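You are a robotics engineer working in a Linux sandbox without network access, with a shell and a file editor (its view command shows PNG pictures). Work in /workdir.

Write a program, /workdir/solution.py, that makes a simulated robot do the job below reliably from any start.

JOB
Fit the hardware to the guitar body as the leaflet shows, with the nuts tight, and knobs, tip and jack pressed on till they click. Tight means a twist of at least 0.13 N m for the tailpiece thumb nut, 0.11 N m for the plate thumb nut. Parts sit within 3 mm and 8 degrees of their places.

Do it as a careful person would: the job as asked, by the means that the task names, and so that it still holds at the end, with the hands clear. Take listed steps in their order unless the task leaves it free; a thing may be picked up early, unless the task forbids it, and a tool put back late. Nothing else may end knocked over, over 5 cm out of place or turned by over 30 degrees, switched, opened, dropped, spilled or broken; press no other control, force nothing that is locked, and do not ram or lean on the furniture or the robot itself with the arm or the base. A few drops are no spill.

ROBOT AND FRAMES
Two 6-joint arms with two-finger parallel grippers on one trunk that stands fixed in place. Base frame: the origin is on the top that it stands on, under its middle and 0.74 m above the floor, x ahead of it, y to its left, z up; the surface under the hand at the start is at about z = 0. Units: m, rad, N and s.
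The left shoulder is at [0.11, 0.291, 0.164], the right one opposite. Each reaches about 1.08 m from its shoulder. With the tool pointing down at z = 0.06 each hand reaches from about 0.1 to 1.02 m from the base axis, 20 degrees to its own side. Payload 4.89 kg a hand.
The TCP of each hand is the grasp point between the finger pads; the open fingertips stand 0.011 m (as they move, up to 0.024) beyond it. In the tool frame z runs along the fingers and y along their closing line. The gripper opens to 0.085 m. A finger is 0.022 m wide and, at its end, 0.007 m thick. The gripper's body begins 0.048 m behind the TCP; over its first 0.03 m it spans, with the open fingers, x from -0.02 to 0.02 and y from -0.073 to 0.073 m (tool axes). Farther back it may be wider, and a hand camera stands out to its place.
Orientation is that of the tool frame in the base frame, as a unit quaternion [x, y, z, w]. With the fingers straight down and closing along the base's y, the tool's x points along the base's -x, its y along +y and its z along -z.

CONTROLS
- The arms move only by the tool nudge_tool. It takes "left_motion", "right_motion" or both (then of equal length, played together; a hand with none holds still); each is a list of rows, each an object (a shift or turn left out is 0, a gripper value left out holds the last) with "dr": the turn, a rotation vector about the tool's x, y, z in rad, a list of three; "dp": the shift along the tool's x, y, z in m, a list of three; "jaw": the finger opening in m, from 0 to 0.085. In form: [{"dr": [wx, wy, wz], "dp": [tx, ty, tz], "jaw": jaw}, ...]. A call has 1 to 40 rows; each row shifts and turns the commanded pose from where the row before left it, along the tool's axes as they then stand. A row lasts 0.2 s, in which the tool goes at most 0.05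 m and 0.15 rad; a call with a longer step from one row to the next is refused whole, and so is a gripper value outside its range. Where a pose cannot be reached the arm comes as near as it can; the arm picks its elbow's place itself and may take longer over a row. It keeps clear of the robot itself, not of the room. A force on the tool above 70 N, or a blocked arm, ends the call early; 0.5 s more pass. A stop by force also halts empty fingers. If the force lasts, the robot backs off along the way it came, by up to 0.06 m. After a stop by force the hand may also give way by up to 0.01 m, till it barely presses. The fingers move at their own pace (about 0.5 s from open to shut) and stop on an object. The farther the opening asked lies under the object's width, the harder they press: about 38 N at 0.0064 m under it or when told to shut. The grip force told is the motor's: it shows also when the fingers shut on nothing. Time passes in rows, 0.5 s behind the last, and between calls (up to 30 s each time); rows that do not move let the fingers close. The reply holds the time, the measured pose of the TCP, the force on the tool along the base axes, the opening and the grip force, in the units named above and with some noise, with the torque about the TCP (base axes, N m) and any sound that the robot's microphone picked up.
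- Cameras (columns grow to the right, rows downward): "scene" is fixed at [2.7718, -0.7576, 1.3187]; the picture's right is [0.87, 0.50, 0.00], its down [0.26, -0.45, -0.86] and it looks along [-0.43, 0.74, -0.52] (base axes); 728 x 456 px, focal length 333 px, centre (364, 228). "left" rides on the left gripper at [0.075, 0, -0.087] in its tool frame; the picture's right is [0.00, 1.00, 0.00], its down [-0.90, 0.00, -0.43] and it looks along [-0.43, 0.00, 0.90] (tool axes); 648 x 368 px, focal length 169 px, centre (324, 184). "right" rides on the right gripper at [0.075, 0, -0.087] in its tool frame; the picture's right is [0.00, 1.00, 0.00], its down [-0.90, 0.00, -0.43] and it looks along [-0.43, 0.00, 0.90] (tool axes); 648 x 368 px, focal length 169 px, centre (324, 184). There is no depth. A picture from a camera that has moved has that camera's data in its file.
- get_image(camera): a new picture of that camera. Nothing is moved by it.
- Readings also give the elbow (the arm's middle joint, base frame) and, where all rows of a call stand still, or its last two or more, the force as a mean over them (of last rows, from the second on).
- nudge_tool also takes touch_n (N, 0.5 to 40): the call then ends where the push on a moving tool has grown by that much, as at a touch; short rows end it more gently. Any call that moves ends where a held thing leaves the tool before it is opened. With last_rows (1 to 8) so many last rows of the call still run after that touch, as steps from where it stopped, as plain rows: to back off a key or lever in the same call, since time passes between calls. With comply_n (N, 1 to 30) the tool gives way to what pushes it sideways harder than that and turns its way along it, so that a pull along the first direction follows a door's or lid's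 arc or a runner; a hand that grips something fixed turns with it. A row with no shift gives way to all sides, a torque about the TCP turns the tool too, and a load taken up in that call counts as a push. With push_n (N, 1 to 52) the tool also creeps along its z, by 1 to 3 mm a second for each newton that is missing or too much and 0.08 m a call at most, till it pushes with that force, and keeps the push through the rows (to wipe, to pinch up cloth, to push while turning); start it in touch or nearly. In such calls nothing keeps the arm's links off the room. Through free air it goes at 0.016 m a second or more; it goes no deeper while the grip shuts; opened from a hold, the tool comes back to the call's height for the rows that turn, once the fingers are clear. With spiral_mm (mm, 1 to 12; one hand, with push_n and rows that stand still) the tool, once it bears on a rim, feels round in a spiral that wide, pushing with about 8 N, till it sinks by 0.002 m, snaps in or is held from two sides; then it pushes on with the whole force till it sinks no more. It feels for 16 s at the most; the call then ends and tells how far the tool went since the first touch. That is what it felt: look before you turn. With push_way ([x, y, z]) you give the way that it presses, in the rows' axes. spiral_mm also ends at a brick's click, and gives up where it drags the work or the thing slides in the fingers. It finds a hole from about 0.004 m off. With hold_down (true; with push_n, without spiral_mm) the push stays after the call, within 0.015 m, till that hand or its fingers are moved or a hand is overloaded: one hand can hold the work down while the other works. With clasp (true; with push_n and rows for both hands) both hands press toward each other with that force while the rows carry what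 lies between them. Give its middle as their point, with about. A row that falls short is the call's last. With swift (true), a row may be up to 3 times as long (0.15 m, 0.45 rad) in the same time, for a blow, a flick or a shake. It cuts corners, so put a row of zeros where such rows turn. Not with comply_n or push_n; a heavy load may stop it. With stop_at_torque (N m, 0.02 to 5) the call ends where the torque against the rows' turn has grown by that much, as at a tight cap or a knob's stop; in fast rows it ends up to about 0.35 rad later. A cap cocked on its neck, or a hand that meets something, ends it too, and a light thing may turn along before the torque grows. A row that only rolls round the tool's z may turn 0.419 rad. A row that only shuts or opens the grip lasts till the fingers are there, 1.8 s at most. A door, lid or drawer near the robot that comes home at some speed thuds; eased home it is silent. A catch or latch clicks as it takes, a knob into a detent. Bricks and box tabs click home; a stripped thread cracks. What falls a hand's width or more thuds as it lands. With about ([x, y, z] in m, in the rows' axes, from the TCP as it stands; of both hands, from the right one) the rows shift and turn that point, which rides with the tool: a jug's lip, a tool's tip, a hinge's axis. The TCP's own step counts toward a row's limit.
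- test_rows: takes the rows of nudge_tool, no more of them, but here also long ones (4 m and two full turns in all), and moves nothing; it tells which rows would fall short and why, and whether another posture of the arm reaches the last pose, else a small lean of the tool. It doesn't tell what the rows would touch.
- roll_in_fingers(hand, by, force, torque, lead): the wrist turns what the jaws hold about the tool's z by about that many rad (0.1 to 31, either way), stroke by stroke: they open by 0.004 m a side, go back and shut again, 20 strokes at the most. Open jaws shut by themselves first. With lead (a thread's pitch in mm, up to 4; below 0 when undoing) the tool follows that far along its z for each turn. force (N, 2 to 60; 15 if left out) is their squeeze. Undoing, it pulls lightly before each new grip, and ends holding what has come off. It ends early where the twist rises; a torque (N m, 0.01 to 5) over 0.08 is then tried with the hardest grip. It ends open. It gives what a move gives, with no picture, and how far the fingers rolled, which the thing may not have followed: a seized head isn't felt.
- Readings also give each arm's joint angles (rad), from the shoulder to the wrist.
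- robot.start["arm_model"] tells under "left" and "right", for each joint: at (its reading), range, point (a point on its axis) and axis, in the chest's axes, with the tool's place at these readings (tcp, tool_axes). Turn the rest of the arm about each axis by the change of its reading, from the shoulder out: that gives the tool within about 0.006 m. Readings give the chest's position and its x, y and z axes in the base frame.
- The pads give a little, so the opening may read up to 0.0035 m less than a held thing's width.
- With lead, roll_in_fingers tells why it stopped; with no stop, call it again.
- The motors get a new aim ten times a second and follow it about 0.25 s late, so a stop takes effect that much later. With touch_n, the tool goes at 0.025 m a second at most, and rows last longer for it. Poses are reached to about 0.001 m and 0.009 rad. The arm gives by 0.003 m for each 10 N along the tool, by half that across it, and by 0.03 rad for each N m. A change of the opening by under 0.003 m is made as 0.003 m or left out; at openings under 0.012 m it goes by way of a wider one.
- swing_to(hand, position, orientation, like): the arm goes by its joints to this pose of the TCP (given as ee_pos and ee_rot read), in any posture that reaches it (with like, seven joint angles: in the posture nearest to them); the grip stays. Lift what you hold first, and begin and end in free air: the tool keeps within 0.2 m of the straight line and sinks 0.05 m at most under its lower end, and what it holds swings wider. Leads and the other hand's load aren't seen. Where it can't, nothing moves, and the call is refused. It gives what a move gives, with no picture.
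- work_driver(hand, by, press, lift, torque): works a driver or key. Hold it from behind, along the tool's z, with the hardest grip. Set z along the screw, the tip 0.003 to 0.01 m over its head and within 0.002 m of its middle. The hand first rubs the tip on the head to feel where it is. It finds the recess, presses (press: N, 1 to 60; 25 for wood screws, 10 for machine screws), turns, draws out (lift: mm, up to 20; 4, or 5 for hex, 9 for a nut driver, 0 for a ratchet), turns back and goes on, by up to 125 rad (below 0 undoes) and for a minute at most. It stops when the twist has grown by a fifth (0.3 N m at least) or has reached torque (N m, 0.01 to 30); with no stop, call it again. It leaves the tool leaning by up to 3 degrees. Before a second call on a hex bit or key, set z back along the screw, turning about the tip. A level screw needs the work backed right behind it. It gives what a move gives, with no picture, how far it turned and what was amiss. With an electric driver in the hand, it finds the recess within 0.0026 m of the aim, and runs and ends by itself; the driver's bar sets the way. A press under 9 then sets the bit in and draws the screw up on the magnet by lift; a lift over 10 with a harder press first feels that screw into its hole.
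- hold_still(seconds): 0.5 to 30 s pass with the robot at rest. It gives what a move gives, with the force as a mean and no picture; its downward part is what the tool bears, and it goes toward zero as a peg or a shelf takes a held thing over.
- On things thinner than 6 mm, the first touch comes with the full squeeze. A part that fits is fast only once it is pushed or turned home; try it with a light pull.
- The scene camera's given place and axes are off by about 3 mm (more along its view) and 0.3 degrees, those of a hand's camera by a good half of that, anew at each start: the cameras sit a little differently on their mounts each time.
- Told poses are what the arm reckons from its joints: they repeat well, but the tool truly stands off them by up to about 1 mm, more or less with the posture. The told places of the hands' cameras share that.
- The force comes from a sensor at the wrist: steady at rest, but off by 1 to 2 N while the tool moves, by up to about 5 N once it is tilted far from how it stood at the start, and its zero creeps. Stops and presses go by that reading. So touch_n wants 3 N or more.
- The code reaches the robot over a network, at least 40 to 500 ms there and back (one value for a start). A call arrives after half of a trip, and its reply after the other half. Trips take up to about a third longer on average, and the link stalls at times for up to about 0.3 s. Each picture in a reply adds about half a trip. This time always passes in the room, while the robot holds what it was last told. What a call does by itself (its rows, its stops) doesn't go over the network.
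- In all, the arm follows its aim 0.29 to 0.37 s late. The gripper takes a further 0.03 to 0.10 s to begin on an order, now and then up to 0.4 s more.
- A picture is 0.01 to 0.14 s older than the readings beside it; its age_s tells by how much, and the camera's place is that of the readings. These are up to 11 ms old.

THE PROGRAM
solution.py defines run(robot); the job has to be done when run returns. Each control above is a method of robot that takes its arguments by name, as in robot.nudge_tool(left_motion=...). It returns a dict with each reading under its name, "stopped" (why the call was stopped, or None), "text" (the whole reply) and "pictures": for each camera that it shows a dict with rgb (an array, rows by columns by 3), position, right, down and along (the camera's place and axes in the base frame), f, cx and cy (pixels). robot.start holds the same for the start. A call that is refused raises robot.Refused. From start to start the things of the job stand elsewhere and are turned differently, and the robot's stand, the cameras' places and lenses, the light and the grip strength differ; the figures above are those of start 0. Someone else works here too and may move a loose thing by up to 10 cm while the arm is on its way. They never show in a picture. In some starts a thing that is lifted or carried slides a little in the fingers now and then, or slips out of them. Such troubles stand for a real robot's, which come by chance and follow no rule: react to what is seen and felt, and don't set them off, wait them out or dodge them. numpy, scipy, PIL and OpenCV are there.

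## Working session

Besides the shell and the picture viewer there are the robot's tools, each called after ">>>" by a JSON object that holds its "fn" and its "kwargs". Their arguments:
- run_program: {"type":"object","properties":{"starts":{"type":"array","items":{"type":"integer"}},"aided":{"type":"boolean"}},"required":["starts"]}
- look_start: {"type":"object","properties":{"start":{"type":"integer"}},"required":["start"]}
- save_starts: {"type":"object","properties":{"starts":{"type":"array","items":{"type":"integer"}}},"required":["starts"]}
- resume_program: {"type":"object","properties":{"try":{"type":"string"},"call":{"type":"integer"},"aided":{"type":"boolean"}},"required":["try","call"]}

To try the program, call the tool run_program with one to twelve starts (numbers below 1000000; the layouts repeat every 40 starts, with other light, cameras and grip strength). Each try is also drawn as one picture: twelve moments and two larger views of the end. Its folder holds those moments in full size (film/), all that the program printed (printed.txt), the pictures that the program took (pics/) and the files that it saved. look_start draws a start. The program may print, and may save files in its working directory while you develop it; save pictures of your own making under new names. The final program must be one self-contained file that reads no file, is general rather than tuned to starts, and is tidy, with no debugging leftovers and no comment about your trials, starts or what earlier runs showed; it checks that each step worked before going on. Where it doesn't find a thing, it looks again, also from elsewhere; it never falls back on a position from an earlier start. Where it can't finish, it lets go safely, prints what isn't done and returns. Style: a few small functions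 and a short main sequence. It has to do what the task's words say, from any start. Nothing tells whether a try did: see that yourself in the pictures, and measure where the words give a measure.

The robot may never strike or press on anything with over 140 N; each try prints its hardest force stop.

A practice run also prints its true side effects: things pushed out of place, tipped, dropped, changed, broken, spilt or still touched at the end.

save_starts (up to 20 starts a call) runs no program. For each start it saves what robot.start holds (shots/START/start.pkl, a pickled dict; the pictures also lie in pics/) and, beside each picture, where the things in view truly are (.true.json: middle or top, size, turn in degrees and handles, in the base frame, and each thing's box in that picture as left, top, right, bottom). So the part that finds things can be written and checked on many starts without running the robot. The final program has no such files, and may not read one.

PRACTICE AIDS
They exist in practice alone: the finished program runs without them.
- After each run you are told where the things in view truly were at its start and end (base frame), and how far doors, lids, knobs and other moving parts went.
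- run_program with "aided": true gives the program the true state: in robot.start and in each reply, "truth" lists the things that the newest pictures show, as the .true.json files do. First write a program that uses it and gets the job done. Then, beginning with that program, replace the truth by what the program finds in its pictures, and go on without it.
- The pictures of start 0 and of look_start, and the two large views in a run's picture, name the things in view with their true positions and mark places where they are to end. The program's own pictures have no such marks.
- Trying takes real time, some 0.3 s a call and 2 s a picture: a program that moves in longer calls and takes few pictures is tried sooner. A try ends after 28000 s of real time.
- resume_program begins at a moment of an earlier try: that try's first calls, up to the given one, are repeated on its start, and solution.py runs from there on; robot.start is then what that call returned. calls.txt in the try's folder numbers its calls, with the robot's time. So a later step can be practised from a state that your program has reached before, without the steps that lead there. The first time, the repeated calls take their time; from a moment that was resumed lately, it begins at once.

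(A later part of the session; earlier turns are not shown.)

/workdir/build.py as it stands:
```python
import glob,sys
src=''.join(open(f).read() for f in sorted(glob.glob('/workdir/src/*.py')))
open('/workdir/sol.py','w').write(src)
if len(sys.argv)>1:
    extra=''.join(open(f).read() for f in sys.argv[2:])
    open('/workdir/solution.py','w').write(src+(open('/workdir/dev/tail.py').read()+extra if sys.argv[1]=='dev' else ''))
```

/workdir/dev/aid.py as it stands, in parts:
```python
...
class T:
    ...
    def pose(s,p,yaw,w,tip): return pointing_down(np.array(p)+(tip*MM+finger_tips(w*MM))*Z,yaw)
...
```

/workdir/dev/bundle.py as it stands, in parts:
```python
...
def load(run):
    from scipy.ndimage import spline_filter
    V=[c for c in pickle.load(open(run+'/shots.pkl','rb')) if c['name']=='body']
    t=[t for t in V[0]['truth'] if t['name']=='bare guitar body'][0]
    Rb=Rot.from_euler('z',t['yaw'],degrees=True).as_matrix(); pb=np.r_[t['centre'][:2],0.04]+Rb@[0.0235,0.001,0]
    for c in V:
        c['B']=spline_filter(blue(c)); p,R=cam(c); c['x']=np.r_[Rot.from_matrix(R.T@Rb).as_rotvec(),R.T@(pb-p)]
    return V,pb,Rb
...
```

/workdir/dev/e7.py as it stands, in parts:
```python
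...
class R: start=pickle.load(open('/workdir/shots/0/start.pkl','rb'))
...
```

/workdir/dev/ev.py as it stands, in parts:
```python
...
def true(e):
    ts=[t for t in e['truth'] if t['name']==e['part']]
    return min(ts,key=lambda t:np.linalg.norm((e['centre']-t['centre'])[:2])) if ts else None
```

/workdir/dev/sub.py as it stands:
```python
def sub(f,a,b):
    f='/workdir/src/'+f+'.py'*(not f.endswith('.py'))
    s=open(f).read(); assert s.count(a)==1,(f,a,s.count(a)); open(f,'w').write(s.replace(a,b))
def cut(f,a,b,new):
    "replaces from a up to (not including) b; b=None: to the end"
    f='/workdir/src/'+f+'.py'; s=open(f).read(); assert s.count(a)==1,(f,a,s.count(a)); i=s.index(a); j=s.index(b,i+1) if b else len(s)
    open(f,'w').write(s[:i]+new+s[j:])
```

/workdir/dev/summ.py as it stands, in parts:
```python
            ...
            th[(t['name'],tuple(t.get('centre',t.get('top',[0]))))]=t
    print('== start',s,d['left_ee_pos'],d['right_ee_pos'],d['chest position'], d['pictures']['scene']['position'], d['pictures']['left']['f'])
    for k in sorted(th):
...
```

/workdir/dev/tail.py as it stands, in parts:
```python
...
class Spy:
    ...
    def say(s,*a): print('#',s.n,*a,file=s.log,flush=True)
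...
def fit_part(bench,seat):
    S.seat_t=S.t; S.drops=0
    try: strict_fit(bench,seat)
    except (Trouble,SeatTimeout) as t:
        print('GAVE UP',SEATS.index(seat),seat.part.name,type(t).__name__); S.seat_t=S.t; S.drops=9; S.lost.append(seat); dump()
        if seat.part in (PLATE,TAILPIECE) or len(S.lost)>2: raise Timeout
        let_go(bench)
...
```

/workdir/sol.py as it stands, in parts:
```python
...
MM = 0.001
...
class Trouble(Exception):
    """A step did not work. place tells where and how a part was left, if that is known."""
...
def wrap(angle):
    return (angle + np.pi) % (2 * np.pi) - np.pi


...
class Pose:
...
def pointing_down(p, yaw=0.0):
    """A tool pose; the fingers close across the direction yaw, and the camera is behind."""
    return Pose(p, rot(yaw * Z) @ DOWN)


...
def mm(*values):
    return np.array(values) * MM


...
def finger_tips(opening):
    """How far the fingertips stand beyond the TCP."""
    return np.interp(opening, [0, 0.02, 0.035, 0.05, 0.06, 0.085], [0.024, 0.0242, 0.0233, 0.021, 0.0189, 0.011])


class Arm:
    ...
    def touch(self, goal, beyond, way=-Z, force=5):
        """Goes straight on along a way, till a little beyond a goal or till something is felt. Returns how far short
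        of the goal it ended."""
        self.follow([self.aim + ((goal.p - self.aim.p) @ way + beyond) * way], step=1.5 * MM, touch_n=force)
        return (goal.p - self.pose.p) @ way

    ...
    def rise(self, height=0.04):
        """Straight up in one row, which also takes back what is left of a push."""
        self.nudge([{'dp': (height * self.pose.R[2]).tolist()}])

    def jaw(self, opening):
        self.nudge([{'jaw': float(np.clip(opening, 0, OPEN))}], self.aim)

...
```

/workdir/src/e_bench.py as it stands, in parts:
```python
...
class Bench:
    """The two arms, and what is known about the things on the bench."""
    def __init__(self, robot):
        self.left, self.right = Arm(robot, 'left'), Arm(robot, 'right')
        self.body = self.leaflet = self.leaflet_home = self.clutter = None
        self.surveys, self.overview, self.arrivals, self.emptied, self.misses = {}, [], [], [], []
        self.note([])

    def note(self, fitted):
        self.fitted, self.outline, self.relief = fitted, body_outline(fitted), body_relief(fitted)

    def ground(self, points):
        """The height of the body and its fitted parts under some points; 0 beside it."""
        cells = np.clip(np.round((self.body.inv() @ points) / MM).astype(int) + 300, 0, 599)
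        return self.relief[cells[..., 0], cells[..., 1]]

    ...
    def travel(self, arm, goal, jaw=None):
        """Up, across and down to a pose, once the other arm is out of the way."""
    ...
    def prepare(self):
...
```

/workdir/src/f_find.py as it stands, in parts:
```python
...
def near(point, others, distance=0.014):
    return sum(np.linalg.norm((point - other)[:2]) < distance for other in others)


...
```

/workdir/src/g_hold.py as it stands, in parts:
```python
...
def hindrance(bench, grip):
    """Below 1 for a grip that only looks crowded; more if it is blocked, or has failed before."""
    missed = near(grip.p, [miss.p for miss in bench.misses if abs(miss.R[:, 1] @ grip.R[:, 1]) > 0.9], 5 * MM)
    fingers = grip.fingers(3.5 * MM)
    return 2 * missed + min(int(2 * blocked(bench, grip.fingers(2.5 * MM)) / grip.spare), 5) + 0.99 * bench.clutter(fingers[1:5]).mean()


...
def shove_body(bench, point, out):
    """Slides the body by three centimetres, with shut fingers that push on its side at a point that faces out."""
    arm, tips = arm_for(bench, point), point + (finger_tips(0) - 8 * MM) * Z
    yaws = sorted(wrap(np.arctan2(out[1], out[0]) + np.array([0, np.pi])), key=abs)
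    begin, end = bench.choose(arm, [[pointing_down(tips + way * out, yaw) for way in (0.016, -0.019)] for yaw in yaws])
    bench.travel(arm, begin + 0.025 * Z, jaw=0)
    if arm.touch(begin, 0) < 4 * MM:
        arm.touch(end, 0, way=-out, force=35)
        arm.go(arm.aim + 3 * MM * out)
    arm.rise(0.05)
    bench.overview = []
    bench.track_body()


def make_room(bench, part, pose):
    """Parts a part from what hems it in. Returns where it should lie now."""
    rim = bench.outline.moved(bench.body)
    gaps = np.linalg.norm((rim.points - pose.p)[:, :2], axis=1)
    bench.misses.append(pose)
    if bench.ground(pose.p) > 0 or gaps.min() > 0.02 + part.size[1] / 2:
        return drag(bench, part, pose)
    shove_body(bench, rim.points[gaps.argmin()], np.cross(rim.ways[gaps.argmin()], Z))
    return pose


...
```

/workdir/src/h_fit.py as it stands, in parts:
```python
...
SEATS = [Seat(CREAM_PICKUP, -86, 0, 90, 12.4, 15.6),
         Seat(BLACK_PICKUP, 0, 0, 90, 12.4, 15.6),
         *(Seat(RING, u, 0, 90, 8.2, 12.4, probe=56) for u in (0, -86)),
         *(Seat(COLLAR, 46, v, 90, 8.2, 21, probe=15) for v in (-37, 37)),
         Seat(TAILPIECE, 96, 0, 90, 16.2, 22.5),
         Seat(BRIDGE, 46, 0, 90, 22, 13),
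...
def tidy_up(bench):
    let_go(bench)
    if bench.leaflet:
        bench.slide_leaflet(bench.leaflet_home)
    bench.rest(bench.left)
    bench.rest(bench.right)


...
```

View /workdir/start0/pics/000_scene.png

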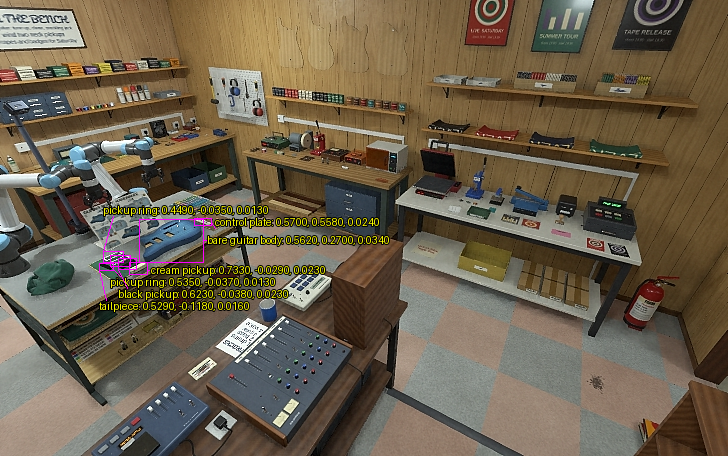

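```bash
cd /workdir; ls runs/033_start48 | head; ls runs/033_start48/pics | head -20; python3 - <<'E'
import json,glob
for s in (0,1,5,10,14,31,48,26):
    names={}
    for f in glob.glob(f'/workdir/shots/{s}/pics/*.true.json'):
        t=json.load(open(f))
        for x in (t if isinstance(t,list) else t.get('things',t)): names[x['name']]=x
    print(s,[(n,x['centre'],x['size'],x['yaw']) for n,x in names.items() if 'board' in n or 'body' in n or 'mat' in n or 'tray' in n])
E
cat dev/e7.py | head -40
```

```text
calls.txt
events.pkl
film
film.png
log.txt
pics
printed.txt
sights.pkl
solution.py
000_left.json
000_left.png
000_right.json
000_right.png
000_scene.json
000_scene.png
008_left.json
008_left.png
010_left.json
010_left.png
021_left.json
021_left.png
023_left.json
023_left.png
030_left.json
030_left.png
033_left.json
033_left.png
035_left.json
035_left.png
0 [('bare guitar body', [0.562, 0.27, 0.034], [0.454, 0.332, 0.069], 90.0)]
1 [('bare guitar body', [0.602, 0.179, 0.034], [0.454, 0.332, 0.069], 91.0), ('green parts board', [0.62, -0.178, 0.005], [0.19, 0.33, 0.009], 91.0)]
5 [('bare guitar body', [0.568, 0.32, 0.034], [0.454, 0.332, 0.069], 90.0)]
10 [('bare guitar body', [0.628, 0.227, 0.034], [0.454, 0.332, 0.069], 91.0), ('green parts board', [0.62, -0.125, 0.005], [0.19, 0.33, 0.009], 90.0)]
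14 [('bare guitar body', [0.609, 0.267, 0.034], [0.454, 0.332, 0.069], 90.0), ('teal lead board', [0.27, 0.725, 0.005], [0.25, 0.3, 0.009], 90.0), ('green parts board', [0.618, -0.084, 0.005], [0.19, 0.33, 0.009], 87.0)]
31 [('bare guitar body', [0.618, 0.17, 0.034], [0.454, 0.332, 0.069], 90.0)]
48 [('bare guitar body', [0.562, 0.268, 0.034], [0.454, 0.332, 0.069], 90.0)]
26 [('bare guitar body', [0.555, 0.269, 0.034], [0.454, 0.332, 0.069], 91.0)]
# true / false scores of best_loose over logged events (cached to /tmp/e7.pkl)
from ev import *
import random,multiprocessing as mp,time
class R: start=pickle.load(open('/workdir/shots/0/start.pkl','rb'))
b=Bench(R); b.leaflet=ASIDE
def setup(e):
    b.body=Pose(*e['body'])
    if len(b.fitted)!=e['fitted']: b.note(SEATS[:e['fitted']])
def score(run,e,part=None):
    setup(e); part=part or BY[e['part']]; V=views(run,e)
    r=sorted(((credit(b,part,s,p),p) for s,p in recognise(part,V,e['centre'],e['floors'])),key=lambda x:-x[0])
    return r
def job(a):
    run,i=a; e=EV[run][i]; part=BY[e['part']]; r=score(run,e)
    if not r: return None
    s,p=r[0]; t=true(e); tl=np.degrees(np.arccos(np.clip(p.R[2,2],-1,1)))
    other=max([x for x,q in r if q.R[:,2]@p.R[:,2]<0.7],default=0)
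    d=np.linalg.norm(p.p-t['centre']) if t else 1; tt=t and (min(t['tilt'],180-t['tilt']) if part.symmetric else t['tilt'])
    if part.symmetric: tl=min(tl,180-tl)
    fitted=t and near(t['centre'],[b.body@q.home.p for q in SEATS[:e['fitted']+1] if q.part is part],0.004) and t['tilt']<4
    kind='true' if d<0.007 and abs(tl-tt)<(20 if tt>10 else 7) else 'false' if fitted else 'off' if d<0.03 else 'unlisted' if e['score']>0.58 else 'false'
    return part.name,kind,s,other,f'{run}:{i}',round(tl),tt,np.round(p.why,2),round(e['score'],2)
if __name__=='__main__':
    EV={}; J=[]; random.seed(1)
    for run in sorted(os.path.basename(os.path.dirname(r)) for pat in sys.argv[1:] for r in glob.glob(f'/workdir/runs/{pat}*/events.pkl')):
        EV[run]=events(run); n={}
        for i,e in enumerate(EV[run]):
            t=true(e); hit=bool(t and np.linalg.norm((e['centre']-t['centre'])[:2])<0.025); k=(e['part'],hit,hit and round(t['tilt']/30)); n[k]=n.get(k,0)+1
            if hit and n[k]<3 or not hit and e['score']>0.08 and (n[k]<3 or random.random()<0.1+0.3*(e['score']>0.2)): J.append((run,i))
    print(len(J))
    with mp.Pool(2) as P: rows=[r for r in P.map(job,J,4) if r]
    pickle.dump(rows,open('/tmp/e7.pkl','wb'))
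    for name in sorted({r[0] for r in rows}):
        out=f'{name:20s}'
        for kind,q in (('true',[0,10,50]),('false',[50,90,100])):
            s=[r[2] for r in rows if r[:2]==(name,kind)]
            if s: out+=f' {kind} {len(s)} {np.percentile(s,q).round(2)}'
        print(out,'worst ratio',max([round(r[3]/r[2],2) for r in rows if r[:2]==(name,'true') and r[2]>0],default=0))
    for r in rows:
        if r[1]=='off' and r[2]>0.1 or r[1]=='true' and r[2]<0.25 or r[1]=='false' and r[2]>0.22: print(r[0][-8:],r[1],round(r[2],2),round(r[3],2),*r[4:])
```

View /workdir/start0/pics/000_left.png

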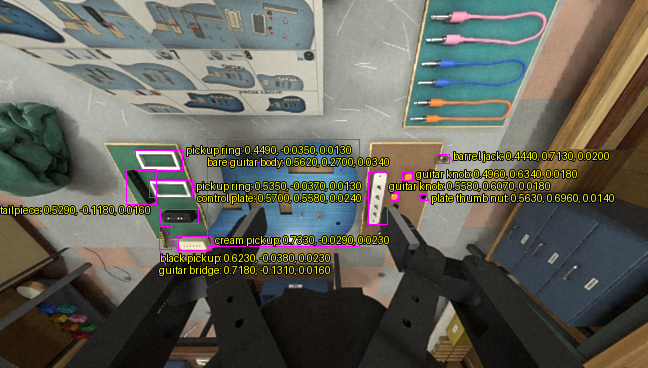

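```bash
cd /workdir/dev; python3 - <<'E'
from sub import *
sub('g_hold',"""    missed = near(grip.p, [miss.p for miss in bench.misses if abs(miss.R[:, 1] @ grip.R[:, 1]) > 0.9], 5 * MM)
""","""    alike = [miss.p for miss in bench.misses if isinstance(miss, Grip) and abs(miss.R[:, 1] @ grip.R[:, 1]) > 0.9]
    missed = near(grip.p, alike, 5 * MM)
""")
sub('g_hold',"""        arm.touch(end, 0, way=-out, force=35)
""","""        bench.shoved = True
        arm.touch(end, 0, way=-out, force=35)
""")
sub('g_hold',"""    \"\"\"Parts a part from what hems it in. Returns where it should lie now.\"\"\"""",
"""    \"\"\"Draws a part that is hemmed in aside, or slides the body away from it, which is done once at most.
    Returns where the part should lie now.\"\"\"""")
sub('g_hold',"    if bench.ground(pose.p) > 0 or gaps.min() >","    if bench.shoved or bench.ground(pose.p) > 0 or gaps.min() >")
sub('e_bench',"        self.note([])\n","        self.shoved = False\n        self.note([])\n")
E
cat > /workdir/dev/mkgap.py <<'E'
import pickle,numpy as np
plans={0:[(4,'t'),(5,'t')],1:[(10,'t')],5:[(11,'t')],10:[(11,''),(14,'t')],12:[(11,''),(15,'t')],14:[(0,'n'),(1,'n')],15:[(11,''),(12,'t')],17:[(4,''),(5,''),(7,'n')],19:[(11,'t')],22:[(6,''),(8,'t')],23:[(10,'t')],24:[(11,''),(14,'t')]}
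tab=[(list(map(float,list(pickle.load(open(f'/workdir/shots/{s}/start.pkl','rb'))['left_ee_pos'])+list(pickle.load(open(f'/workdir/shots/{s}/start.pkl','rb'))['right_ee_pos']))),p) for s,p in plans.items()]
open('/workdir/dev/gap.py','w').write(f'''
LIMIT,SEAT_LIMIT,DROP_P=1700,900,0
TABLE={tab}
real_hover=hover
def hover(bench,seat,put):
    where=S.plan.pop(SEATS.index(seat),'')
    if not where: return real_hover(bench,seat,put)
    arm=bench.left; part=seat.part
    spot=mm(212,RNG.uniform(-45,45),0) if where=='t' else mm(-250,RNG.uniform(-80,-40),0)
    p=bench.body@spot; p[2]=0.012+finger_tips(part.size[1])+0.045
    bench.travel(arm,pointing_down(p,wrap(2*(bench.body.yaw+np.pi/2))/2 ))
    arm.jaw(arm.opening+0.012); S.say('GAPDROP'); arm.rise()
    raise Trouble('a part slipped from the fingers',Pose(p,np.eye(3)))
def real_run(robot):
    key=np.array(list(robot.start['left_ee_pos'])+list(robot.start['right_ee_pos']))
    plan=min(TABLE,key=lambda t:np.linalg.norm(key-t[0]))[1]; S.plan=dict(plan)
    bench=Bench(robot); bench.prepare()
    for i,_ in plan: fit_part(bench,SEATS[i])
    tidy_up(bench); print(plan,[SEATS.index(s) for s in bench.fitted],'shoved',bench.shoved,round(S.t))
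''')
E
cd /workdir; python3 dev/mkgap.py; python3 build.py dev dev/gap.py; python3 -c "import solution"; rm -rf src_034; cp -r src src_034; cd dev; OMP_NUM_THREADS=1 python3 t24.py 033_start48:38 033_start48:42 033_start58:19 033_start58:23
```

```text
033_start48:38 control plate 0.37 tilt 63 61 left ready False hemmed False [0.0, 0.0, 0.0, 0.0, 0.0, 0.0, 0.0, 0.0] plain [1.0, 1.0] drag [11. -6.  0.] 0.0s 0.1s
033_start48:42 control plate 0.49 tilt 56 61 left ready False hemmed False [0.0, 0.0, 0.0, 0.0, 0.0, 0.0, 0.0, 0.0] plain [4.0, 4.0] drag [12. 22.  0.] 0.0s 0.1s
033_start58:19 tailpiece thumb nut 0.19 tilt 90 90 left ready False hemmed False [0.01, 0.01, 0.01, 0.07, 0.0, 0.07, 0.0, 0.18] plain [0.07, 0.07, 0.2, 0.2] drag [  6. -11.   0.] 0.0s 0.1s
033_start58:23 tailpiece thumb nut 0.18 tilt 87 90 left ready False hemmed False [0.02, 0.02, 0.02, 0.02, 0.01, 0.11, 0.08, 0.04] plain [0.02, 0.02, 0.21, 0.21] drag [-9. -7.  0.] 0.0s 0.1s
```

>>> {"fn": "run_program", "kwargs": {"starts": [0,1,5,10,12,14,15,17,19,22,23,24], "aided": true}}

```text
start 0: the program ran to its end; ended at 594 s after 310 calls; force stops 0; side effects: none; picture: runs/034_start0/film.png
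truly, at the start (base frame, m): bare guitar body middle [0.562, 0.27, 0.034], turned 90.0 degrees; cream pickup middle [0.733, -0.029, 0.023], turned 180.0 degrees; pickup ring middle [0.535, -0.037, 0.013], turned 179.0 degrees; black pickup middle [0.623, -0.038, 0.023], turned 179.0 degrees; pickup ring middle [0.449, -0.035, 0.013], turned 179.0 degrees; guitar bridge middle [0.718, -0.131, 0.016], turned -102.0 degrees; tailpiece middle [0.529, -0.118, 0.016], turned -84.0 degrees; control plate middle [0.57, 0.558, 0.024], turned -180.0 degrees; tailpiece thumb nut middle [0.704, 0.591, 0.015], turned 14.0 degrees; tailpiece thumb nut middle [0.725, 0.633, 0.015], turned 3.0 degrees; barrel jack middle [0.444, 0.713, 0.02], turned 175.0 degrees; plate thumb nut middle [0.597, 0.622, 0.014], turned 90.0 degrees; plate thumb nut middle [0.563, 0.696, 0.014], turned -145.0 degrees; guitar knob middle [0.558, 0.607, 0.018], turned 62.0 degrees; guitar knob middle [0.641, 0.64, 0.018], turned 74.0 degrees; guitar knob middle [0.496, 0.634, 0.018], turned -9.0 degrees
truly, at the end (base frame, m): bare guitar body middle [0.562, 0.242, 0.034], turned 90.0 degrees; cream pickup middle [0.734, -0.034, 0.023], turned 179.0 degrees; pickup ring middle [0.535, -0.04, 0.013], turned 178.0 degrees; black pickup middle [0.623, -0.042, 0.023], turned 178.0 degrees; pickup ring middle [0.449, -0.037, 0.013], turned 178.0 degrees; guitar bridge middle [0.717, -0.136, 0.016], turned -103.0 degrees; tailpiece middle [0.528, -0.12, 0.016], turned -85.0 degrees; control plate middle [0.57, 0.559, 0.024], turned 180.0 degrees; barrel jack middle [0.444, 0.713, 0.02], turned 175.0 degrees; plate thumb nut middle [0.597, 0.622, 0.014], turned 90.0 degrees; plate thumb nut middle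 [0.563, 0.696, 0.014], turned -145.0 degrees; guitar knob middle [0.558, 0.607, 0.018], turned 62.0 degrees; guitar knob middle [0.496, 0.634, 0.018], turned -9.0 degrees; switch tip middle [0.491, 0.68, 0.018], turned 90.0 degrees
truly, parts that move: brown mailer front wall turns from 90 (shut) to 0 (open) degrees: 0 at the start, 0 to 0 on the way, 0 at the end
[(4, 't'), (5, 't')] [4, 5] shoved True 594

start 1: the program ran to its end; ended at 1027 s after 572 calls; force stops 0; side effects: none; picture: runs/034_start1/film.png
truly, at the start (base frame, m): bare guitar body middle [0.602, 0.179, 0.034], turned 91.0 degrees; cream pickup middle [0.72, -0.282, 0.021], turned 166.0 degrees; pickup ring middle [0.583, -0.143, 0.013], turned -179.0 degrees; black pickup middle [0.67, -0.121, 0.023], turned 20.0 degrees; pickup ring middle [0.497, -0.145, 0.013], turned -179.0 degrees; guitar bridge middle [0.785, -0.26, 0.016], turned 19.0 degrees; tailpiece middle [0.529, -0.218, 0.016], turned 91.0 degrees; control plate middle [0.62, 0.458, 0.024], turned 180.0 degrees; tailpiece thumb nut middle [0.766, 0.481, 0.015], turned 28.0 degrees; tailpiece thumb nut middle [0.7, 0.58, 0.015], turned 90.0 degrees; guitar knob middle [0.594, 0.522, 0.018], turned 90.0 degrees; guitar knob middle [0.598, 0.564, 0.018], turned -168.0 degrees; guitar knob middle [0.541, 0.522, 0.018], turned 90.0 degrees; green parts board middle [0.62, -0.178, 0.005], turned 91.0 degrees; pink jack plug middle [0.25, 0.546, 0.016], turned 178.0 degrees; blue jack plug middle [0.29, 0.546, 0.016], turned 1.0 degrees
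truly, at the end (base frame, m): bare guitar body middle [0.603, 0.155, 0.034], turned 92.0 degrees; cream pickup middle [0.72, -0.282, 0.021], turned 166.0 degrees; pickup ring middle [0.583, -0.143, 0.013], turned -179.0 degrees; black pickup middle [0.67, -0.121, 0.023], turned 20.0 degrees; pickup ring middle [0.497, -0.145, 0.013], turned -179.0 degrees; guitar bridge middle [0.785, -0.26, 0.016], turned 19.0 degrees; tailpiece middle [0.529, -0.218, 0.016], turned 91.0 degrees; control plate middle [0.62, 0.458, 0.024], turned -180.0 degrees; bridge collar middle [0.579, 0.603, 0.013], turned 152.0 degrees; guitar knob middle [0.594, 0.522, 0.018], turned 90.0 degrees; guitar knob middle [0.598, 0.564, 0.018], turned -168.0 degrees; guitar knob middle [0.541, 0.522, 0.018], turned 90.0 degrees; switch tip middle [0.541, 0.58, 0.018], turned 90.0 degrees; green band t-shirt middle [0.461, -0.444, 0.046], its own corners (two of the hem, then the upper outer ends) [[0.363, -0.401, 0.002], [0.395, -0.42, 0.001], [0.365, -0.484, 0.03], [0.365, -0.469, 0.004]], the middle of its top edge [0.52, -0.465, 0.079], 13% lying open
truly, parts that move: brown mailer right outer wall turns from 90 (shut) to 0 (open) degrees: 0 at the start, 0 to 0 on the way, 0 at the end; brown mailer right inner wall turns from 90 (shut) to 0 (open) degrees: 0 at the start, 0 to 0 on the way, 0 at the end; brown mailer front wall turns from 90 (shut) to 0 (open) degrees: 0 at the start, 0 to 0 on the way, 0 at the end
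GAVE UP 10 barrel jack SeatTimeout
[(10, 't')] [] shoved True 1027

start 5: the program ran to its end; ended at 373 s after 183 calls; force stops 0; side effects: none; picture: runs/034_start5/film.png
truly, at the start (base frame, m): bare guitar body middle [0.568, 0.32, 0.034], turned 90.0 degrees; cream pickup middle [0.71, 0.044, 0.023], turned -100.0 degrees; pickup ring middle [0.546, 0.021, 0.013], turned 26.0 degrees; black pickup middle [0.622, 0.011, 0.023], turned 180.0 degrees; pickup ring middle [0.408, 0.021, 0.013], turned 11.0 degrees; guitar bridge middle [0.743, -0.137, 0.007], turned -59.0 degrees; tailpiece middle [0.407, -0.097, 0.016], turned -147.0 degrees; control plate middle [0.57, 0.608, 0.024], turned 180.0 degrees; bridge collar middle [0.64, 0.681, 0.013], turned 158.0 degrees; bridge collar middle [0.724, 0.748, 0.013], turned -162.0 degrees; tailpiece thumb nut middle [0.587, 0.706, 0.015], turned 165.0 degrees; tailpiece thumb nut middle [0.696, 0.608, 0.015], turned 52.0 degrees; barrel jack middle [0.612, 0.822, 0.009], turned -54.0 degrees; plate thumb nut middle [0.597, 0.672, 0.014], turned 90.0 degrees; plate thumb nut middle [0.526, 0.679, 0.014], turned 62.0 degrees; guitar knob middle [0.668, 0.745, 0.018], turned 94.0 degrees
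truly, at the end (base frame, m): bare guitar body middle [0.572, 0.293, 0.034], turned 92.0 degrees; cream pickup middle [0.71, 0.044, 0.023], turned -100.0 degrees; pickup ring middle [0.546, 0.021, 0.013], turned 26.0 degrees; black pickup middle [0.622, 0.011, 0.023], turned 180.0 degrees; pickup ring middle [0.408, 0.021, 0.013], turned 11.0 degrees; guitar bridge middle [0.743, -0.137, 0.007], turned -59.0 degrees; tailpiece middle [0.407, -0.097, 0.016], turned -147.0 degrees; control plate middle [0.472, 0.39, 0.048], turned 92.0 degrees; tailpiece thumb nut middle [0.587, 0.706, 0.015], turned 165.0 degrees; barrel jack middle [0.612, 0.822, 0.009], turned -54.0 degrees; plate thumb nut middle [0.597, 0.672, 0.014], turned 90.0 degrees; plate thumb nut middle [0.526, 0.679, 0.014], turned 62.0 degrees; guitar knob middle [0.544, 0.73, 0.018], turned 90.0 degrees; switch tip middle [0.491, 0.73, 0.018], turned 90.0 degrees
[(11, 't')] [11] shoved True 373

start 10: the program ran to its end; ended at 393 s after 192 calls; force stops 0; side effects: none; picture: runs/034_start10/film.png
truly, at the start (base frame, m): bare guitar body middle [0.628, 0.227, 0.034], turned 91.0 degrees; cream pickup middle [0.445, -0.222, 0.02], turned -180.0 degrees; pickup ring middle [0.584, -0.089, 0.013], turned -180.0 degrees; black pickup middle [0.672, -0.089, 0.023], turned -180.0 degrees; pickup ring middle [0.498, -0.089, 0.013], turned -180.0 degrees; guitar bridge middle [0.726, -0.155, 0.016], turned -93.0 degrees; tailpiece middle [0.55, -0.188, 0.016], turned 90.0 degrees; control plate middle [0.62, 0.508, 0.024], turned -180.0 degrees; tailpiece thumb nut middle [0.7, 0.572, 0.015], turned 90.0 degrees; tailpiece thumb nut middle [0.7, 0.63, 0.015], turned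 90.0 degrees; barrel jack middle [0.557, 0.678, 0.009], turned 168.0 degrees; guitar knob middle [0.603, 0.562, 0.018], turned -142.0 degrees; guitar knob middle [0.594, 0.63, 0.018], turned 90.0 degrees; guitar knob middle [0.541, 0.572, 0.018], turned 90.0 degrees; green parts board middle [0.62, -0.125, 0.005], turned 90.0 degrees; green band t-shirt middle [0.461, -0.394, 0.046], its own corners (two of the hem, then the upper outer ends) [[0.363, -0.351, 0.002], [0.395, -0.37, 0.001], [0.365, -0.434, 0.03], [0.365, -0.419, 0.004]], the middle of its top edge [0.52, -0.415, 0.079], 13% lying open
truly, at the end (base frame, m): bare guitar body middle [0.628, 0.228, 0.034], turned 91.0 degrees; cream pickup middle [0.445, -0.222, 0.02], turned -180.0 degrees; pickup ring middle [0.584, -0.089, 0.013], turned -180.0 degrees; black pickup middle [0.672, -0.089, 0.023], turned -180.0 degrees; pickup ring middle [0.498, -0.089, 0.013], turned -180.0 degrees; guitar bridge middle [0.726, -0.155, 0.016], turned -93.0 degrees; tailpiece middle [0.55, -0.188, 0.016], turned 90.0 degrees; control plate middle [0.529, 0.326, 0.048], turned 91.0 degrees; barrel jack middle [0.557, 0.678, 0.009], turned 168.0 degrees; guitar knob middle [0.594, 0.63, 0.018], turned 90.0 degrees; guitar knob middle [0.541, 0.57, 0.018], turned 90.0 degrees
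[(11, ''), (14, 't')] [11, 14] shoved False 393

start 12: the program ran to its end; ended at 560 s after 275 calls; force stops 0; side effects: none; picture: runs/034_start12/film.png
truly, at the start (base frame, m): bare guitar body middle [0.628, 0.221, 0.034], turned 93.0 degrees; cream pickup middle [0.761, -0.129, 0.023], turned -78.0 degrees; pickup ring middle [0.589, -0.098, 0.013], turned -177.0 degrees; black pickup middle [0.677, -0.094, 0.023], turned -177.0 degrees; pickup ring middle [0.354, -0.05, 0.004], turned -179.0 degrees; guitar bridge middle [0.743, -0.226, 0.015], turned -144.0 degrees; tailpiece middle [0.594, -0.213, 0.016], turned -145.0 degrees; control plate middle [0.596, 0.507, 0.024], turned -177.0 degrees; tailpiece thumb nut middle [0.707, 0.634, 0.015], turned -122.0 degrees; tailpiece thumb nut middle [0.604, 0.557, 0.015], turned 109.0 degrees; barrel jack middle [0.435, 0.62, 0.009], turned -131.0 degrees; plate thumb nut middle [0.737, 0.533, 0.014], turned -38.0 degrees; plate thumb nut middle [0.645, 0.555, 0.014], turned -57.0 degrees; guitar knob middle [0.654, 0.635, 0.018], turned 160.0 degrees; guitar knob middle [0.594, 0.63, 0.018], turned 90.0 degrees; guitar knob middle [0.666, 0.596, 0.018], turned 100.0 degrees
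truly, at the end (base frame, m): bare guitar body middle [0.627, 0.193, 0.034], turned 92.0 degrees; cream pickup middle [0.761, -0.129, 0.023], turned -78.0 degrees; pickup ring middle [0.589, -0.098, 0.013], turned -177.0 degrees; black pickup middle [0.677, -0.094, 0.023], turned -177.0 degrees; pickup ring middle [0.388, -0.145, 0.004], turned -141.0 degrees; guitar bridge middle [0.743, -0.226, 0.015], turned -144.0 degrees; tailpiece middle [0.594, -0.213, 0.016], turned -145.0 degrees; control plate middle [0.527, 0.291, 0.048], turned 92.0 degrees; bridge collar middle [0.776, 0.624, 0.013], turned -67.0 degrees; barrel jack middle [0.435, 0.62, 0.009], turned -131.0 degrees; guitar knob middle [0.528, 0.271, 0.058], turned -21.0 degrees; switch tip middle [0.541, 0.63, 0.018], turned 90.0 degrees
truly, parts that move: brown mailer lid turns from 90 (shut) to 0 (open) degrees: -0 at the start, -0 to -0 on the way, -0 at the end; brown mailer right outer wall turns from 90 (shut) to 0 (open) degrees: 0 at the start, 0 to 0 on the way, 0 at the end; brown mailer right inner wall turns from 90 (shut) to 0 (open) degrees: 0 at the start, 0 to 0 on the way, 0 at the end; brown mailer front wall turns from 90 (shut) to 0 (open) degrees: 0 at the start, 0 to 0 on the way, 0 at the end; brown mailer back wall turns from 90 (shut) to 0 (open) degrees: -0 at the start, -0 to -0 on the way, -0 at the end
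[(11, ''), (15, 't')] [11, 15] shoved True 560

start 14: the program ran to its end; ended at 1227 s after 430 calls; force stops 0; side effects: none; picture: runs/034_start14/film.png
truly, at the start (base frame, m): bare guitar body middle [0.609, 0.267, 0.034], turned 90.0 degrees; cream pickup middle [0.749, -0.055, 0.023], turned 177.0 degrees; pickup ring middle [0.583, -0.047, 0.013], turned 177.0 degrees; black pickup middle [0.671, -0.051, 0.023], turned 177.0 degrees; pickup ring middle [0.498, -0.042, 0.013], turned 177.0 degrees; guitar bridge middle [0.719, -0.127, 0.016], turned -93.0 degrees; tailpiece middle [0.584, -0.157, 0.016], turned -42.0 degrees; control plate middle [0.605, 0.557, 0.024], turned -162.0 degrees; switch tip middle [0.542, 0.677, 0.018], turned 92.0 degrees; orange patch cord middle [0.381, 0.764, 0.012]; blue patch cord middle [0.307, 0.764, 0.012]; green band t-shirt middle [0.461, -0.344, 0.046], its own corners (two of the hem, then the upper outer ends) [[0.363, -0.301, 0.002], [0.395, -0.32, 0.001], [0.365, -0.384, 0.03], [0.365, -0.369, 0.004]], the middle of its top edge [0.52, -0.365, 0.079], 13% lying open; teal lead board middle [0.27, 0.725, 0.005], turned 90.0 degrees; yellow patch cord middle [0.159, 0.764, 0.012]; green parts board middle [0.618, -0.084, 0.005], turned 87.0 degrees; patch bay middle [0.56, -0.3, -0.156], turned 90.0 degrees
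truly, at the end (base frame, m): bare guitar body middle [0.61, 0.267, 0.034], turned 91.0 degrees; cream pickup middle [0.681, 0.034, 0.021], turned 70.0 degrees; pickup ring middle [0.584, -0.046, 0.013], turned 177.0 degrees; black pickup middle [0.61, 0.291, 0.042], turned 91.0 degrees; pickup ring middle [0.498, -0.042, 0.013], turned 177.0 degrees; guitar bridge middle [0.719, -0.127, 0.016], turned -93.0 degrees; tailpiece middle [0.584, -0.156, 0.016], turned -42.0 degrees; control plate middle [0.605, 0.557, 0.024], turned -162.0 degrees; tailpiece thumb nut middle [0.753, 0.626, 0.015], turned -50.0 degrees; plate thumb nut middle [0.587, 0.655, 0.014], turned -23.0 degrees; guitar knob middle [0.597, 0.621, 0.018], turned 92.0 degrees; guitar knob middle [0.583, 0.703, 0.018], turned 152.0 degrees; guitar knob middle [0.544, 0.619, 0.018], turned 92.0 degrees; switch tip middle [0.542, 0.677, 0.018], turned 92.0 degrees
truly, parts that move: brown mailer front wall turns from 90 (shut) to 0 (open) degrees: 0 at the start, 0 to 0 on the way, 0 at the end
GAVE UP 0 cream pickup SeatTimeout
[(0, 'n'), (1, 'n')] [1] shoved False 1227

start 15: the program ran to its end; ended at 605 s after 230 calls; force stops 0; side effects: none; picture: runs/034_start15/film.png
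truly, at the start (base frame, m): bare guitar body middle [0.574, 0.223, 0.034], turned 89.0 degrees; cream pickup middle [0.7, -0.089, 0.023], turned 180.0 degrees; pickup ring middle [0.534, -0.089, 0.013], turned 180.0 degrees; black pickup middle [0.628, -0.073, 0.023], turned -151.0 degrees; pickup ring middle [0.376, -0.086, 0.01], turned -121.0 degrees; guitar bridge middle [0.657, -0.201, 0.016], turned 52.0 degrees; tailpiece middle [0.422, -0.198, 0.016], turned -125.0 degrees; control plate middle [0.57, 0.508, 0.024], turned 180.0 degrees; bridge collar middle [0.722, 0.647, 0.013], turned -117.0 degrees; bridge collar middle [0.684, 0.622, 0.013], turned 129.0 degrees; tailpiece thumb nut middle [0.65, 0.572, 0.015], turned 90.0 degrees; tailpiece thumb nut middle [0.544, 0.651, 0.015], turned 5.0 degrees; barrel jack middle [0.449, 0.565, 0.02], turned -97.0 degrees; plate thumb nut middle [0.522, 0.619, 0.014], turned -164.0 degrees; plate thumb nut middle [0.604, 0.562, 0.014], turned -76.0 degrees; guitar knob middle [0.701, 0.537, 0.018], turned -176.0 degrees
truly, at the end (base frame, m): bare guitar body middle [0.571, 0.197, 0.034], turned 88.0 degrees; cream pickup middle [0.7, -0.092, 0.023], turned 179.0 degrees; pickup ring middle [0.534, -0.091, 0.013], turned 179.0 degrees; black pickup middle [0.628, -0.076, 0.023], turned -152.0 degrees; pickup ring middle [0.369, -0.158, 0.004], turned -9.0 degrees; guitar bridge middle [0.656, -0.204, 0.016], turned 52.0 degrees; tailpiece middle [0.434, -0.21, 0.016], turned -120.0 degrees; control plate middle [0.477, 0.301, 0.048], turned 88.0 degrees; tailpiece thumb nut middle [0.544, 0.651, 0.015], turned 6.0 degrees; barrel jack middle [0.449, 0.565, 0.02], turned -97.0 degrees; plate thumb nut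 middle [0.604, 0.562, 0.014], turned -76.0 degrees; guitar knob middle [0.563, 0.583, 0.018], turned 156.0 degrees; guitar knob middle [0.492, 0.551, 0.018], turned -28.0 degrees; switch tip middle [0.584, 0.645, 0.015], turned -161.0 degrees
[(11, ''), (12, 't')] [11, 12] shoved True 605

start 17: the program ran to its end; ended at 1197 s after 450 calls; force stops 0; side effects: none; picture: runs/034_start17/film.png
truly, at the start (base frame, m): bare guitar body middle [0.579, 0.278, 0.034], turned 89.0 degrees; cream pickup middle [0.732, -0.02, 0.023], turned -23.0 degrees; pickup ring middle [0.532, -0.038, 0.013], turned -180.0 degrees; black pickup middle [0.595, -0.014, 0.023], turned 170.0 degrees; pickup ring middle [0.392, -0.02, 0.012], turned 60.0 degrees; guitar bridge middle [0.716, -0.176, 0.015], turned -180.0 degrees; tailpiece middle [0.635, -0.12, 0.016], turned 55.0 degrees; control plate middle [0.57, 0.558, 0.024], turned -180.0 degrees; bridge collar middle [0.724, 0.61, 0.013], turned -60.0 degrees; bridge collar middle [0.495, 0.666, 0.013], turned 121.0 degrees; tailpiece thumb nut middle [0.546, 0.702, 0.015], turned -122.0 degrees; tailpiece thumb nut middle [0.65, 0.68, 0.015], turned 90.0 degrees; barrel jack middle [0.468, 0.727, 0.009], turned 149.0 degrees; plate thumb nut middle [0.659, 0.632, 0.014], turned -12.0 degrees; plate thumb nut middle [0.596, 0.597, 0.014], turned -107.0 degrees; guitar knob middle [0.532, 0.615, 0.018], turned 11.0 degrees
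truly, at the end (base frame, m): bare guitar body middle [0.579, 0.278, 0.034], turned 89.0 degrees; cream pickup middle [0.732, -0.021, 0.023], turned -23.0 degrees; pickup ring middle [0.531, -0.039, 0.013], turned -179.0 degrees; black pickup middle [0.592, 0.004, 0.023], turned 153.0 degrees; pickup ring middle [0.396, -0.027, 0.012], turned 81.0 degrees; guitar bridge middle [0.577, 0.48, 0.051], turned -90.0 degrees; tailpiece middle [0.635, -0.12, 0.016], turned 55.0 degrees; control plate middle [0.57, 0.558, 0.024], turned 180.0 degrees; tailpiece thumb nut middle [0.546, 0.702, 0.015], turned -122.0 degrees; barrel jack middle [0.468, 0.727, 0.009], turned 149.0 degrees; guitar knob middle [0.532, 0.615, 0.018], turned 11.0 degrees; guitar knob middle [0.491, 0.622, 0.018], turned 90.0 degrees; switch tip middle [0.535, 0.653, 0.015], turned -30.0 degrees
GAVE UP 7 guitar bridge SeatTimeout
[(4, ''), (5, ''), (7, 'n')] [4, 5] shoved False 1197

start 19: the program ran to its end; ended at 581 s after 279 calls; force stops 0; side effects: none; picture: runs/034_start19/film.png
truly, at the start (base frame, m): bare guitar body middle [0.623, 0.219, 0.034], turned 88.0 degrees; cream pickup middle [0.75, -0.089, 0.023], turned -180.0 degrees; pickup ring middle [0.584, -0.089, 0.013], turned -180.0 degrees; black pickup middle [0.672, -0.089, 0.023], turned -180.0 degrees; pickup ring middle [0.498, -0.089, 0.013], turned -180.0 degrees; guitar bridge middle [0.678, -0.212, 0.016], turned 43.0 degrees; tailpiece middle [0.54, -0.207, 0.016], turned -20.0 degrees; control plate middle [0.735, 0.513, 0.024], turned 2.0 degrees; bridge collar middle [0.583, 0.583, 0.013], turned 167.0 degrees; tailpiece thumb nut middle [0.761, 0.641, 0.015], turned 40.0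 degrees; tailpiece thumb nut middle [0.562, 0.516, 0.015], turned -64.0 degrees; barrel jack middle [0.442, 0.641, 0.009], turned -95.0 degrees; plate thumb nut middle [0.659, 0.566, 0.014], turned -145.0 degrees; guitar knob middle [0.618, 0.569, 0.018], turned -172.0 degrees; guitar knob middle [0.586, 0.622, 0.018], turned 78.0 degrees; guitar knob middle [0.541, 0.572, 0.018], turned 90.0 degrees
truly, at the end (base frame, m): bare guitar body middle [0.621, 0.19, 0.034], turned 88.0 degrees; cream pickup middle [0.75, -0.099, 0.023], turned 178.0 degrees; pickup ring middle [0.584, -0.095, 0.013], turned 178.0 degrees; black pickup middle [0.672, -0.097, 0.023], turned 178.0 degrees; pickup ring middle [0.498, -0.092, 0.013], turned 178.0 degrees; guitar bridge middle [0.675, -0.22, 0.016], turned 42.0 degrees; tailpiece middle [0.537, -0.211, 0.016], turned -22.0 degrees; control plate middle [0.528, 0.294, 0.048], turned 88.0 degrees; tailpiece thumb nut middle [0.761, 0.641, 0.015], turned 40.0 degrees; barrel jack middle [0.442, 0.641, 0.009], turned -95.0 degrees; guitar knob middle [0.586, 0.622, 0.018], turned 77.0 degrees; guitar knob middle [0.541, 0.572, 0.018], turned 90.0 degrees
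[(11, 't')] [11] shoved True 581

start 22: the program ran to its end; ended at 541 s after 190 calls; force stops 0; side effects: none; picture: runs/034_start22/film.png
truly, at the start (base frame, m): bare guitar body middle [0.62, 0.223, 0.034], turned 89.0 degrees; cream pickup middle [0.751, -0.14, 0.023], turned 92.0 degrees; pickup ring middle [0.589, -0.126, 0.013], turned -171.0 degrees; black pickup middle [0.653, -0.109, 0.023], turned 11.0 degrees; pickup ring middle [0.386, -0.067, 0.004], turned 160.0 degrees; guitar bridge middle [0.64, -0.213, 0.016], turned -79.0 degrees; tailpiece middle [0.477, -0.17, 0.016], turned -9.0 degrees; control plate middle [0.625, 0.516, 0.024], turned -180.0 degrees; tailpiece thumb nut middle [0.696, 0.612, 0.015], turned -15.0 degrees; tailpiece thumb nut middle [0.742, 0.598, 0.015], turned -110.0 degrees; barrel jack middle [0.47, 0.69, 0.009], turned 8.0 degrees; plate thumb nut middle [0.652, 0.58, 0.014], turned 90.0 degrees; guitar knob middle [0.615, 0.596, 0.018], turned -14.0 degrees; guitar knob middle [0.599, 0.638, 0.018], turned 90.0 degrees; guitar knob middle [0.555, 0.636, 0.018], turned -65.0 degrees; green parts board middle [0.631, -0.156, 0.005], turned 99.0 degrees
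truly, at the end (base frame, m): bare guitar body middle [0.619, 0.223, 0.034], turned 89.0 degrees; cream pickup middle [0.751, -0.14, 0.023], turned 92.0 degrees; pickup ring middle [0.589, -0.126, 0.013], turned -171.0 degrees; black pickup middle [0.653, -0.109, 0.023], turned 11.0 degrees; pickup ring middle [0.386, -0.067, 0.004], turned 160.0 degrees; guitar bridge middle [0.64, -0.213, 0.016], turned -79.0 degrees; tailpiece middle [0.623, 0.344, 0.053], turned -91.0 degrees; control plate middle [0.625, 0.516, 0.024], turned -180.0 degrees; tailpiece thumb nut middle [0.663, 0.343, 0.065], turned 28.0 degrees; barrel jack middle [0.47, 0.69, 0.009], turned 8.0 degrees; guitar knob middle [0.555, 0.636, 0.018], turned -65.0 degrees
[(6, ''), (8, 't')] [6, 8] shoved False 540

start 23: the program ran to its end; ended at 1049 s after 543 calls; force stops 0; side effects: none; picture: runs/034_start23/film.png
truly, at the start (base frame, m): bare guitar body middle [0.579, 0.276, 0.034], turned 90.0 degrees; cream pickup middle [0.719, -0.064, 0.023], turned -74.0 degrees; pickup ring middle [0.533, -0.04, 0.013], turned 180.0 degrees; black pickup middle [0.621, -0.04, 0.023], turned 180.0 degrees; pickup ring middle [0.315, -0.02, 0.004], turned -21.0 degrees; guitar bridge middle [0.594, -0.168, 0.016], turned 172.0 degrees; tailpiece middle [0.498, -0.139, 0.016], turned 90.0 degrees; control plate middle [0.57, 0.558, 0.024], turned 180.0 degrees; bridge collar middle [0.641, 0.682, 0.013], turned -47.0 degrees; bridge collar middle [0.692, 0.688, 0.013], turned 9.0 degrees; tailpiece thumb nut middle [0.636, 0.625, 0.015], turned -166.0 degrees; tailpiece thumb nut middle [0.694, 0.58, 0.015], turned -178.0 degrees; barrel jack middle [0.449, 0.689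, 0.02], turned -4.0 degrees; plate thumb nut middle [0.597, 0.622, 0.014], turned 90.0 degrees; plate thumb nut middle [0.597, 0.68, 0.014], turned 90.0 degrees; guitar knob middle [0.544, 0.622, 0.018], turned 90.0 degrees
truly, at the end (base frame, m): bare guitar body middle [0.58, 0.25, 0.034], turned 91.0 degrees; cream pickup middle [0.719, -0.064, 0.023], turned -74.0 degrees; pickup ring middle [0.533, -0.04, 0.013], turned 180.0 degrees; black pickup middle [0.621, -0.04, 0.023], turned 180.0 degrees; pickup ring middle [0.327, -0.227, 0.004], turned 4.0 degrees; guitar bridge middle [0.594, -0.168, 0.016], turned 172.0 degrees; tailpiece middle [0.498, -0.139, 0.016], turned 90.0 degrees; control plate middle [0.572, 0.567, 0.024], turned -179.0 degrees; tailpiece thumb nut middle [0.572, 0.449, 0.049], turned -65.0 degrees; tailpiece thumb nut middle [0.582, 0.514, 0.009], turned 142.0 degrees; barrel jack middle [0.449, 0.689, 0.02], turned -4.0 degrees; guitar knob middle [0.544, 0.622, 0.018], turned 90.0 degrees; guitar knob middle [0.556, 0.704, 0.018], turned -52.0 degrees; guitar knob middle [0.507, 0.613, 0.018], turned -59.0 degrees; switch tip middle [0.491, 0.68, 0.018], turned 90.0 degrees
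GAVE UP 10 barrel jack SeatTimeout
[(10, 't')] [] shoved True 1049

start 24: the program ran to its end; ended at 1099 s after 546 calls; force stops 0; side effects: none; picture: runs/034_start24/film.png
truly, at the start (base frame, m): bare guitar body middle [0.618, 0.17, 0.034], turned 90.0 degrees; cream pickup middle [0.777, -0.139, 0.023], turned -24.0 degrees; pickup ring middle [0.584, -0.139, 0.013], turned 180.0 degrees; black pickup middle [0.672, -0.139, 0.023], turned 180.0 degrees; pickup ring middle [0.371, -0.136, 0.004], turned 79.0 degrees; guitar bridge middle [0.744, -0.247, 0.016], turned 150.0 degrees; tailpiece middle [0.466, -0.224, 0.016], turned 96.0 degrees; control plate middle [0.62, 0.458, 0.024], turned 180.0 degrees; tailpiece thumb nut middle [0.714, 0.524, 0.015], turned 39.0 degrees; tailpiece thumb nut middle [0.675, 0.512, 0.015], turned 88.0 degrees; barrel jack middle [0.467, 0.59, 0.02], turned 2.0 degrees; plate thumb nut middle [0.641, 0.542, 0.014], turned -22.0 degrees; guitar knob middle [0.594, 0.522, 0.018], turned 90.0 degrees; guitar knob middle [0.594, 0.58, 0.018], turned 90.0 degrees; guitar knob middle [0.543, 0.548, 0.018], turned 39.0 degrees; green parts board middle [0.62, -0.175, 0.005], turned 90.0 degrees
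truly, at the end (base frame, m): bare guitar body middle [0.618, 0.146, 0.034], turned 90.0 degrees; cream pickup middle [0.777, -0.141, 0.023], turned -25.0 degrees; pickup ring middle [0.584, -0.14, 0.013], turned 180.0 degrees; black pickup middle [0.672, -0.14, 0.023], turned 180.0 degrees; pickup ring middle [0.371, -0.197, 0.004], turned 126.0 degrees; guitar bridge middle [0.744, -0.248, 0.016], turned 150.0 degrees; tailpiece middle [0.466, -0.224, 0.016], turned 96.0 degrees; control plate middle [0.563, 0.324, 0.059], turned 152.0 degrees; barrel jack middle [0.467, 0.59, 0.02], turned 2.0 degrees; guitar knob middle [0.594, 0.522, 0.018], turned 90.0 degrees; guitar knob middle [0.594, 0.58, 0.018], turned 90.0 degrees; guitar knob middle [0.543, 0.548, 0.018], turned 39.0 degrees; green band t-shirt middle [0.461, -0.444, 0.046], its own corners (two of the hem, then the upper outer ends) [[0.363, -0.401, 0.002], [0.395, -0.42, 0.001], [0.365, -0.484, 0.03], [0.365, -0.469, 0.004]], the middle of its top edge [0.52, -0.465, 0.079], 13% lying open
GAVE UP 14 switch tip Trouble
[(11, ''), (14, 't')] [11] shoved True 1099
```

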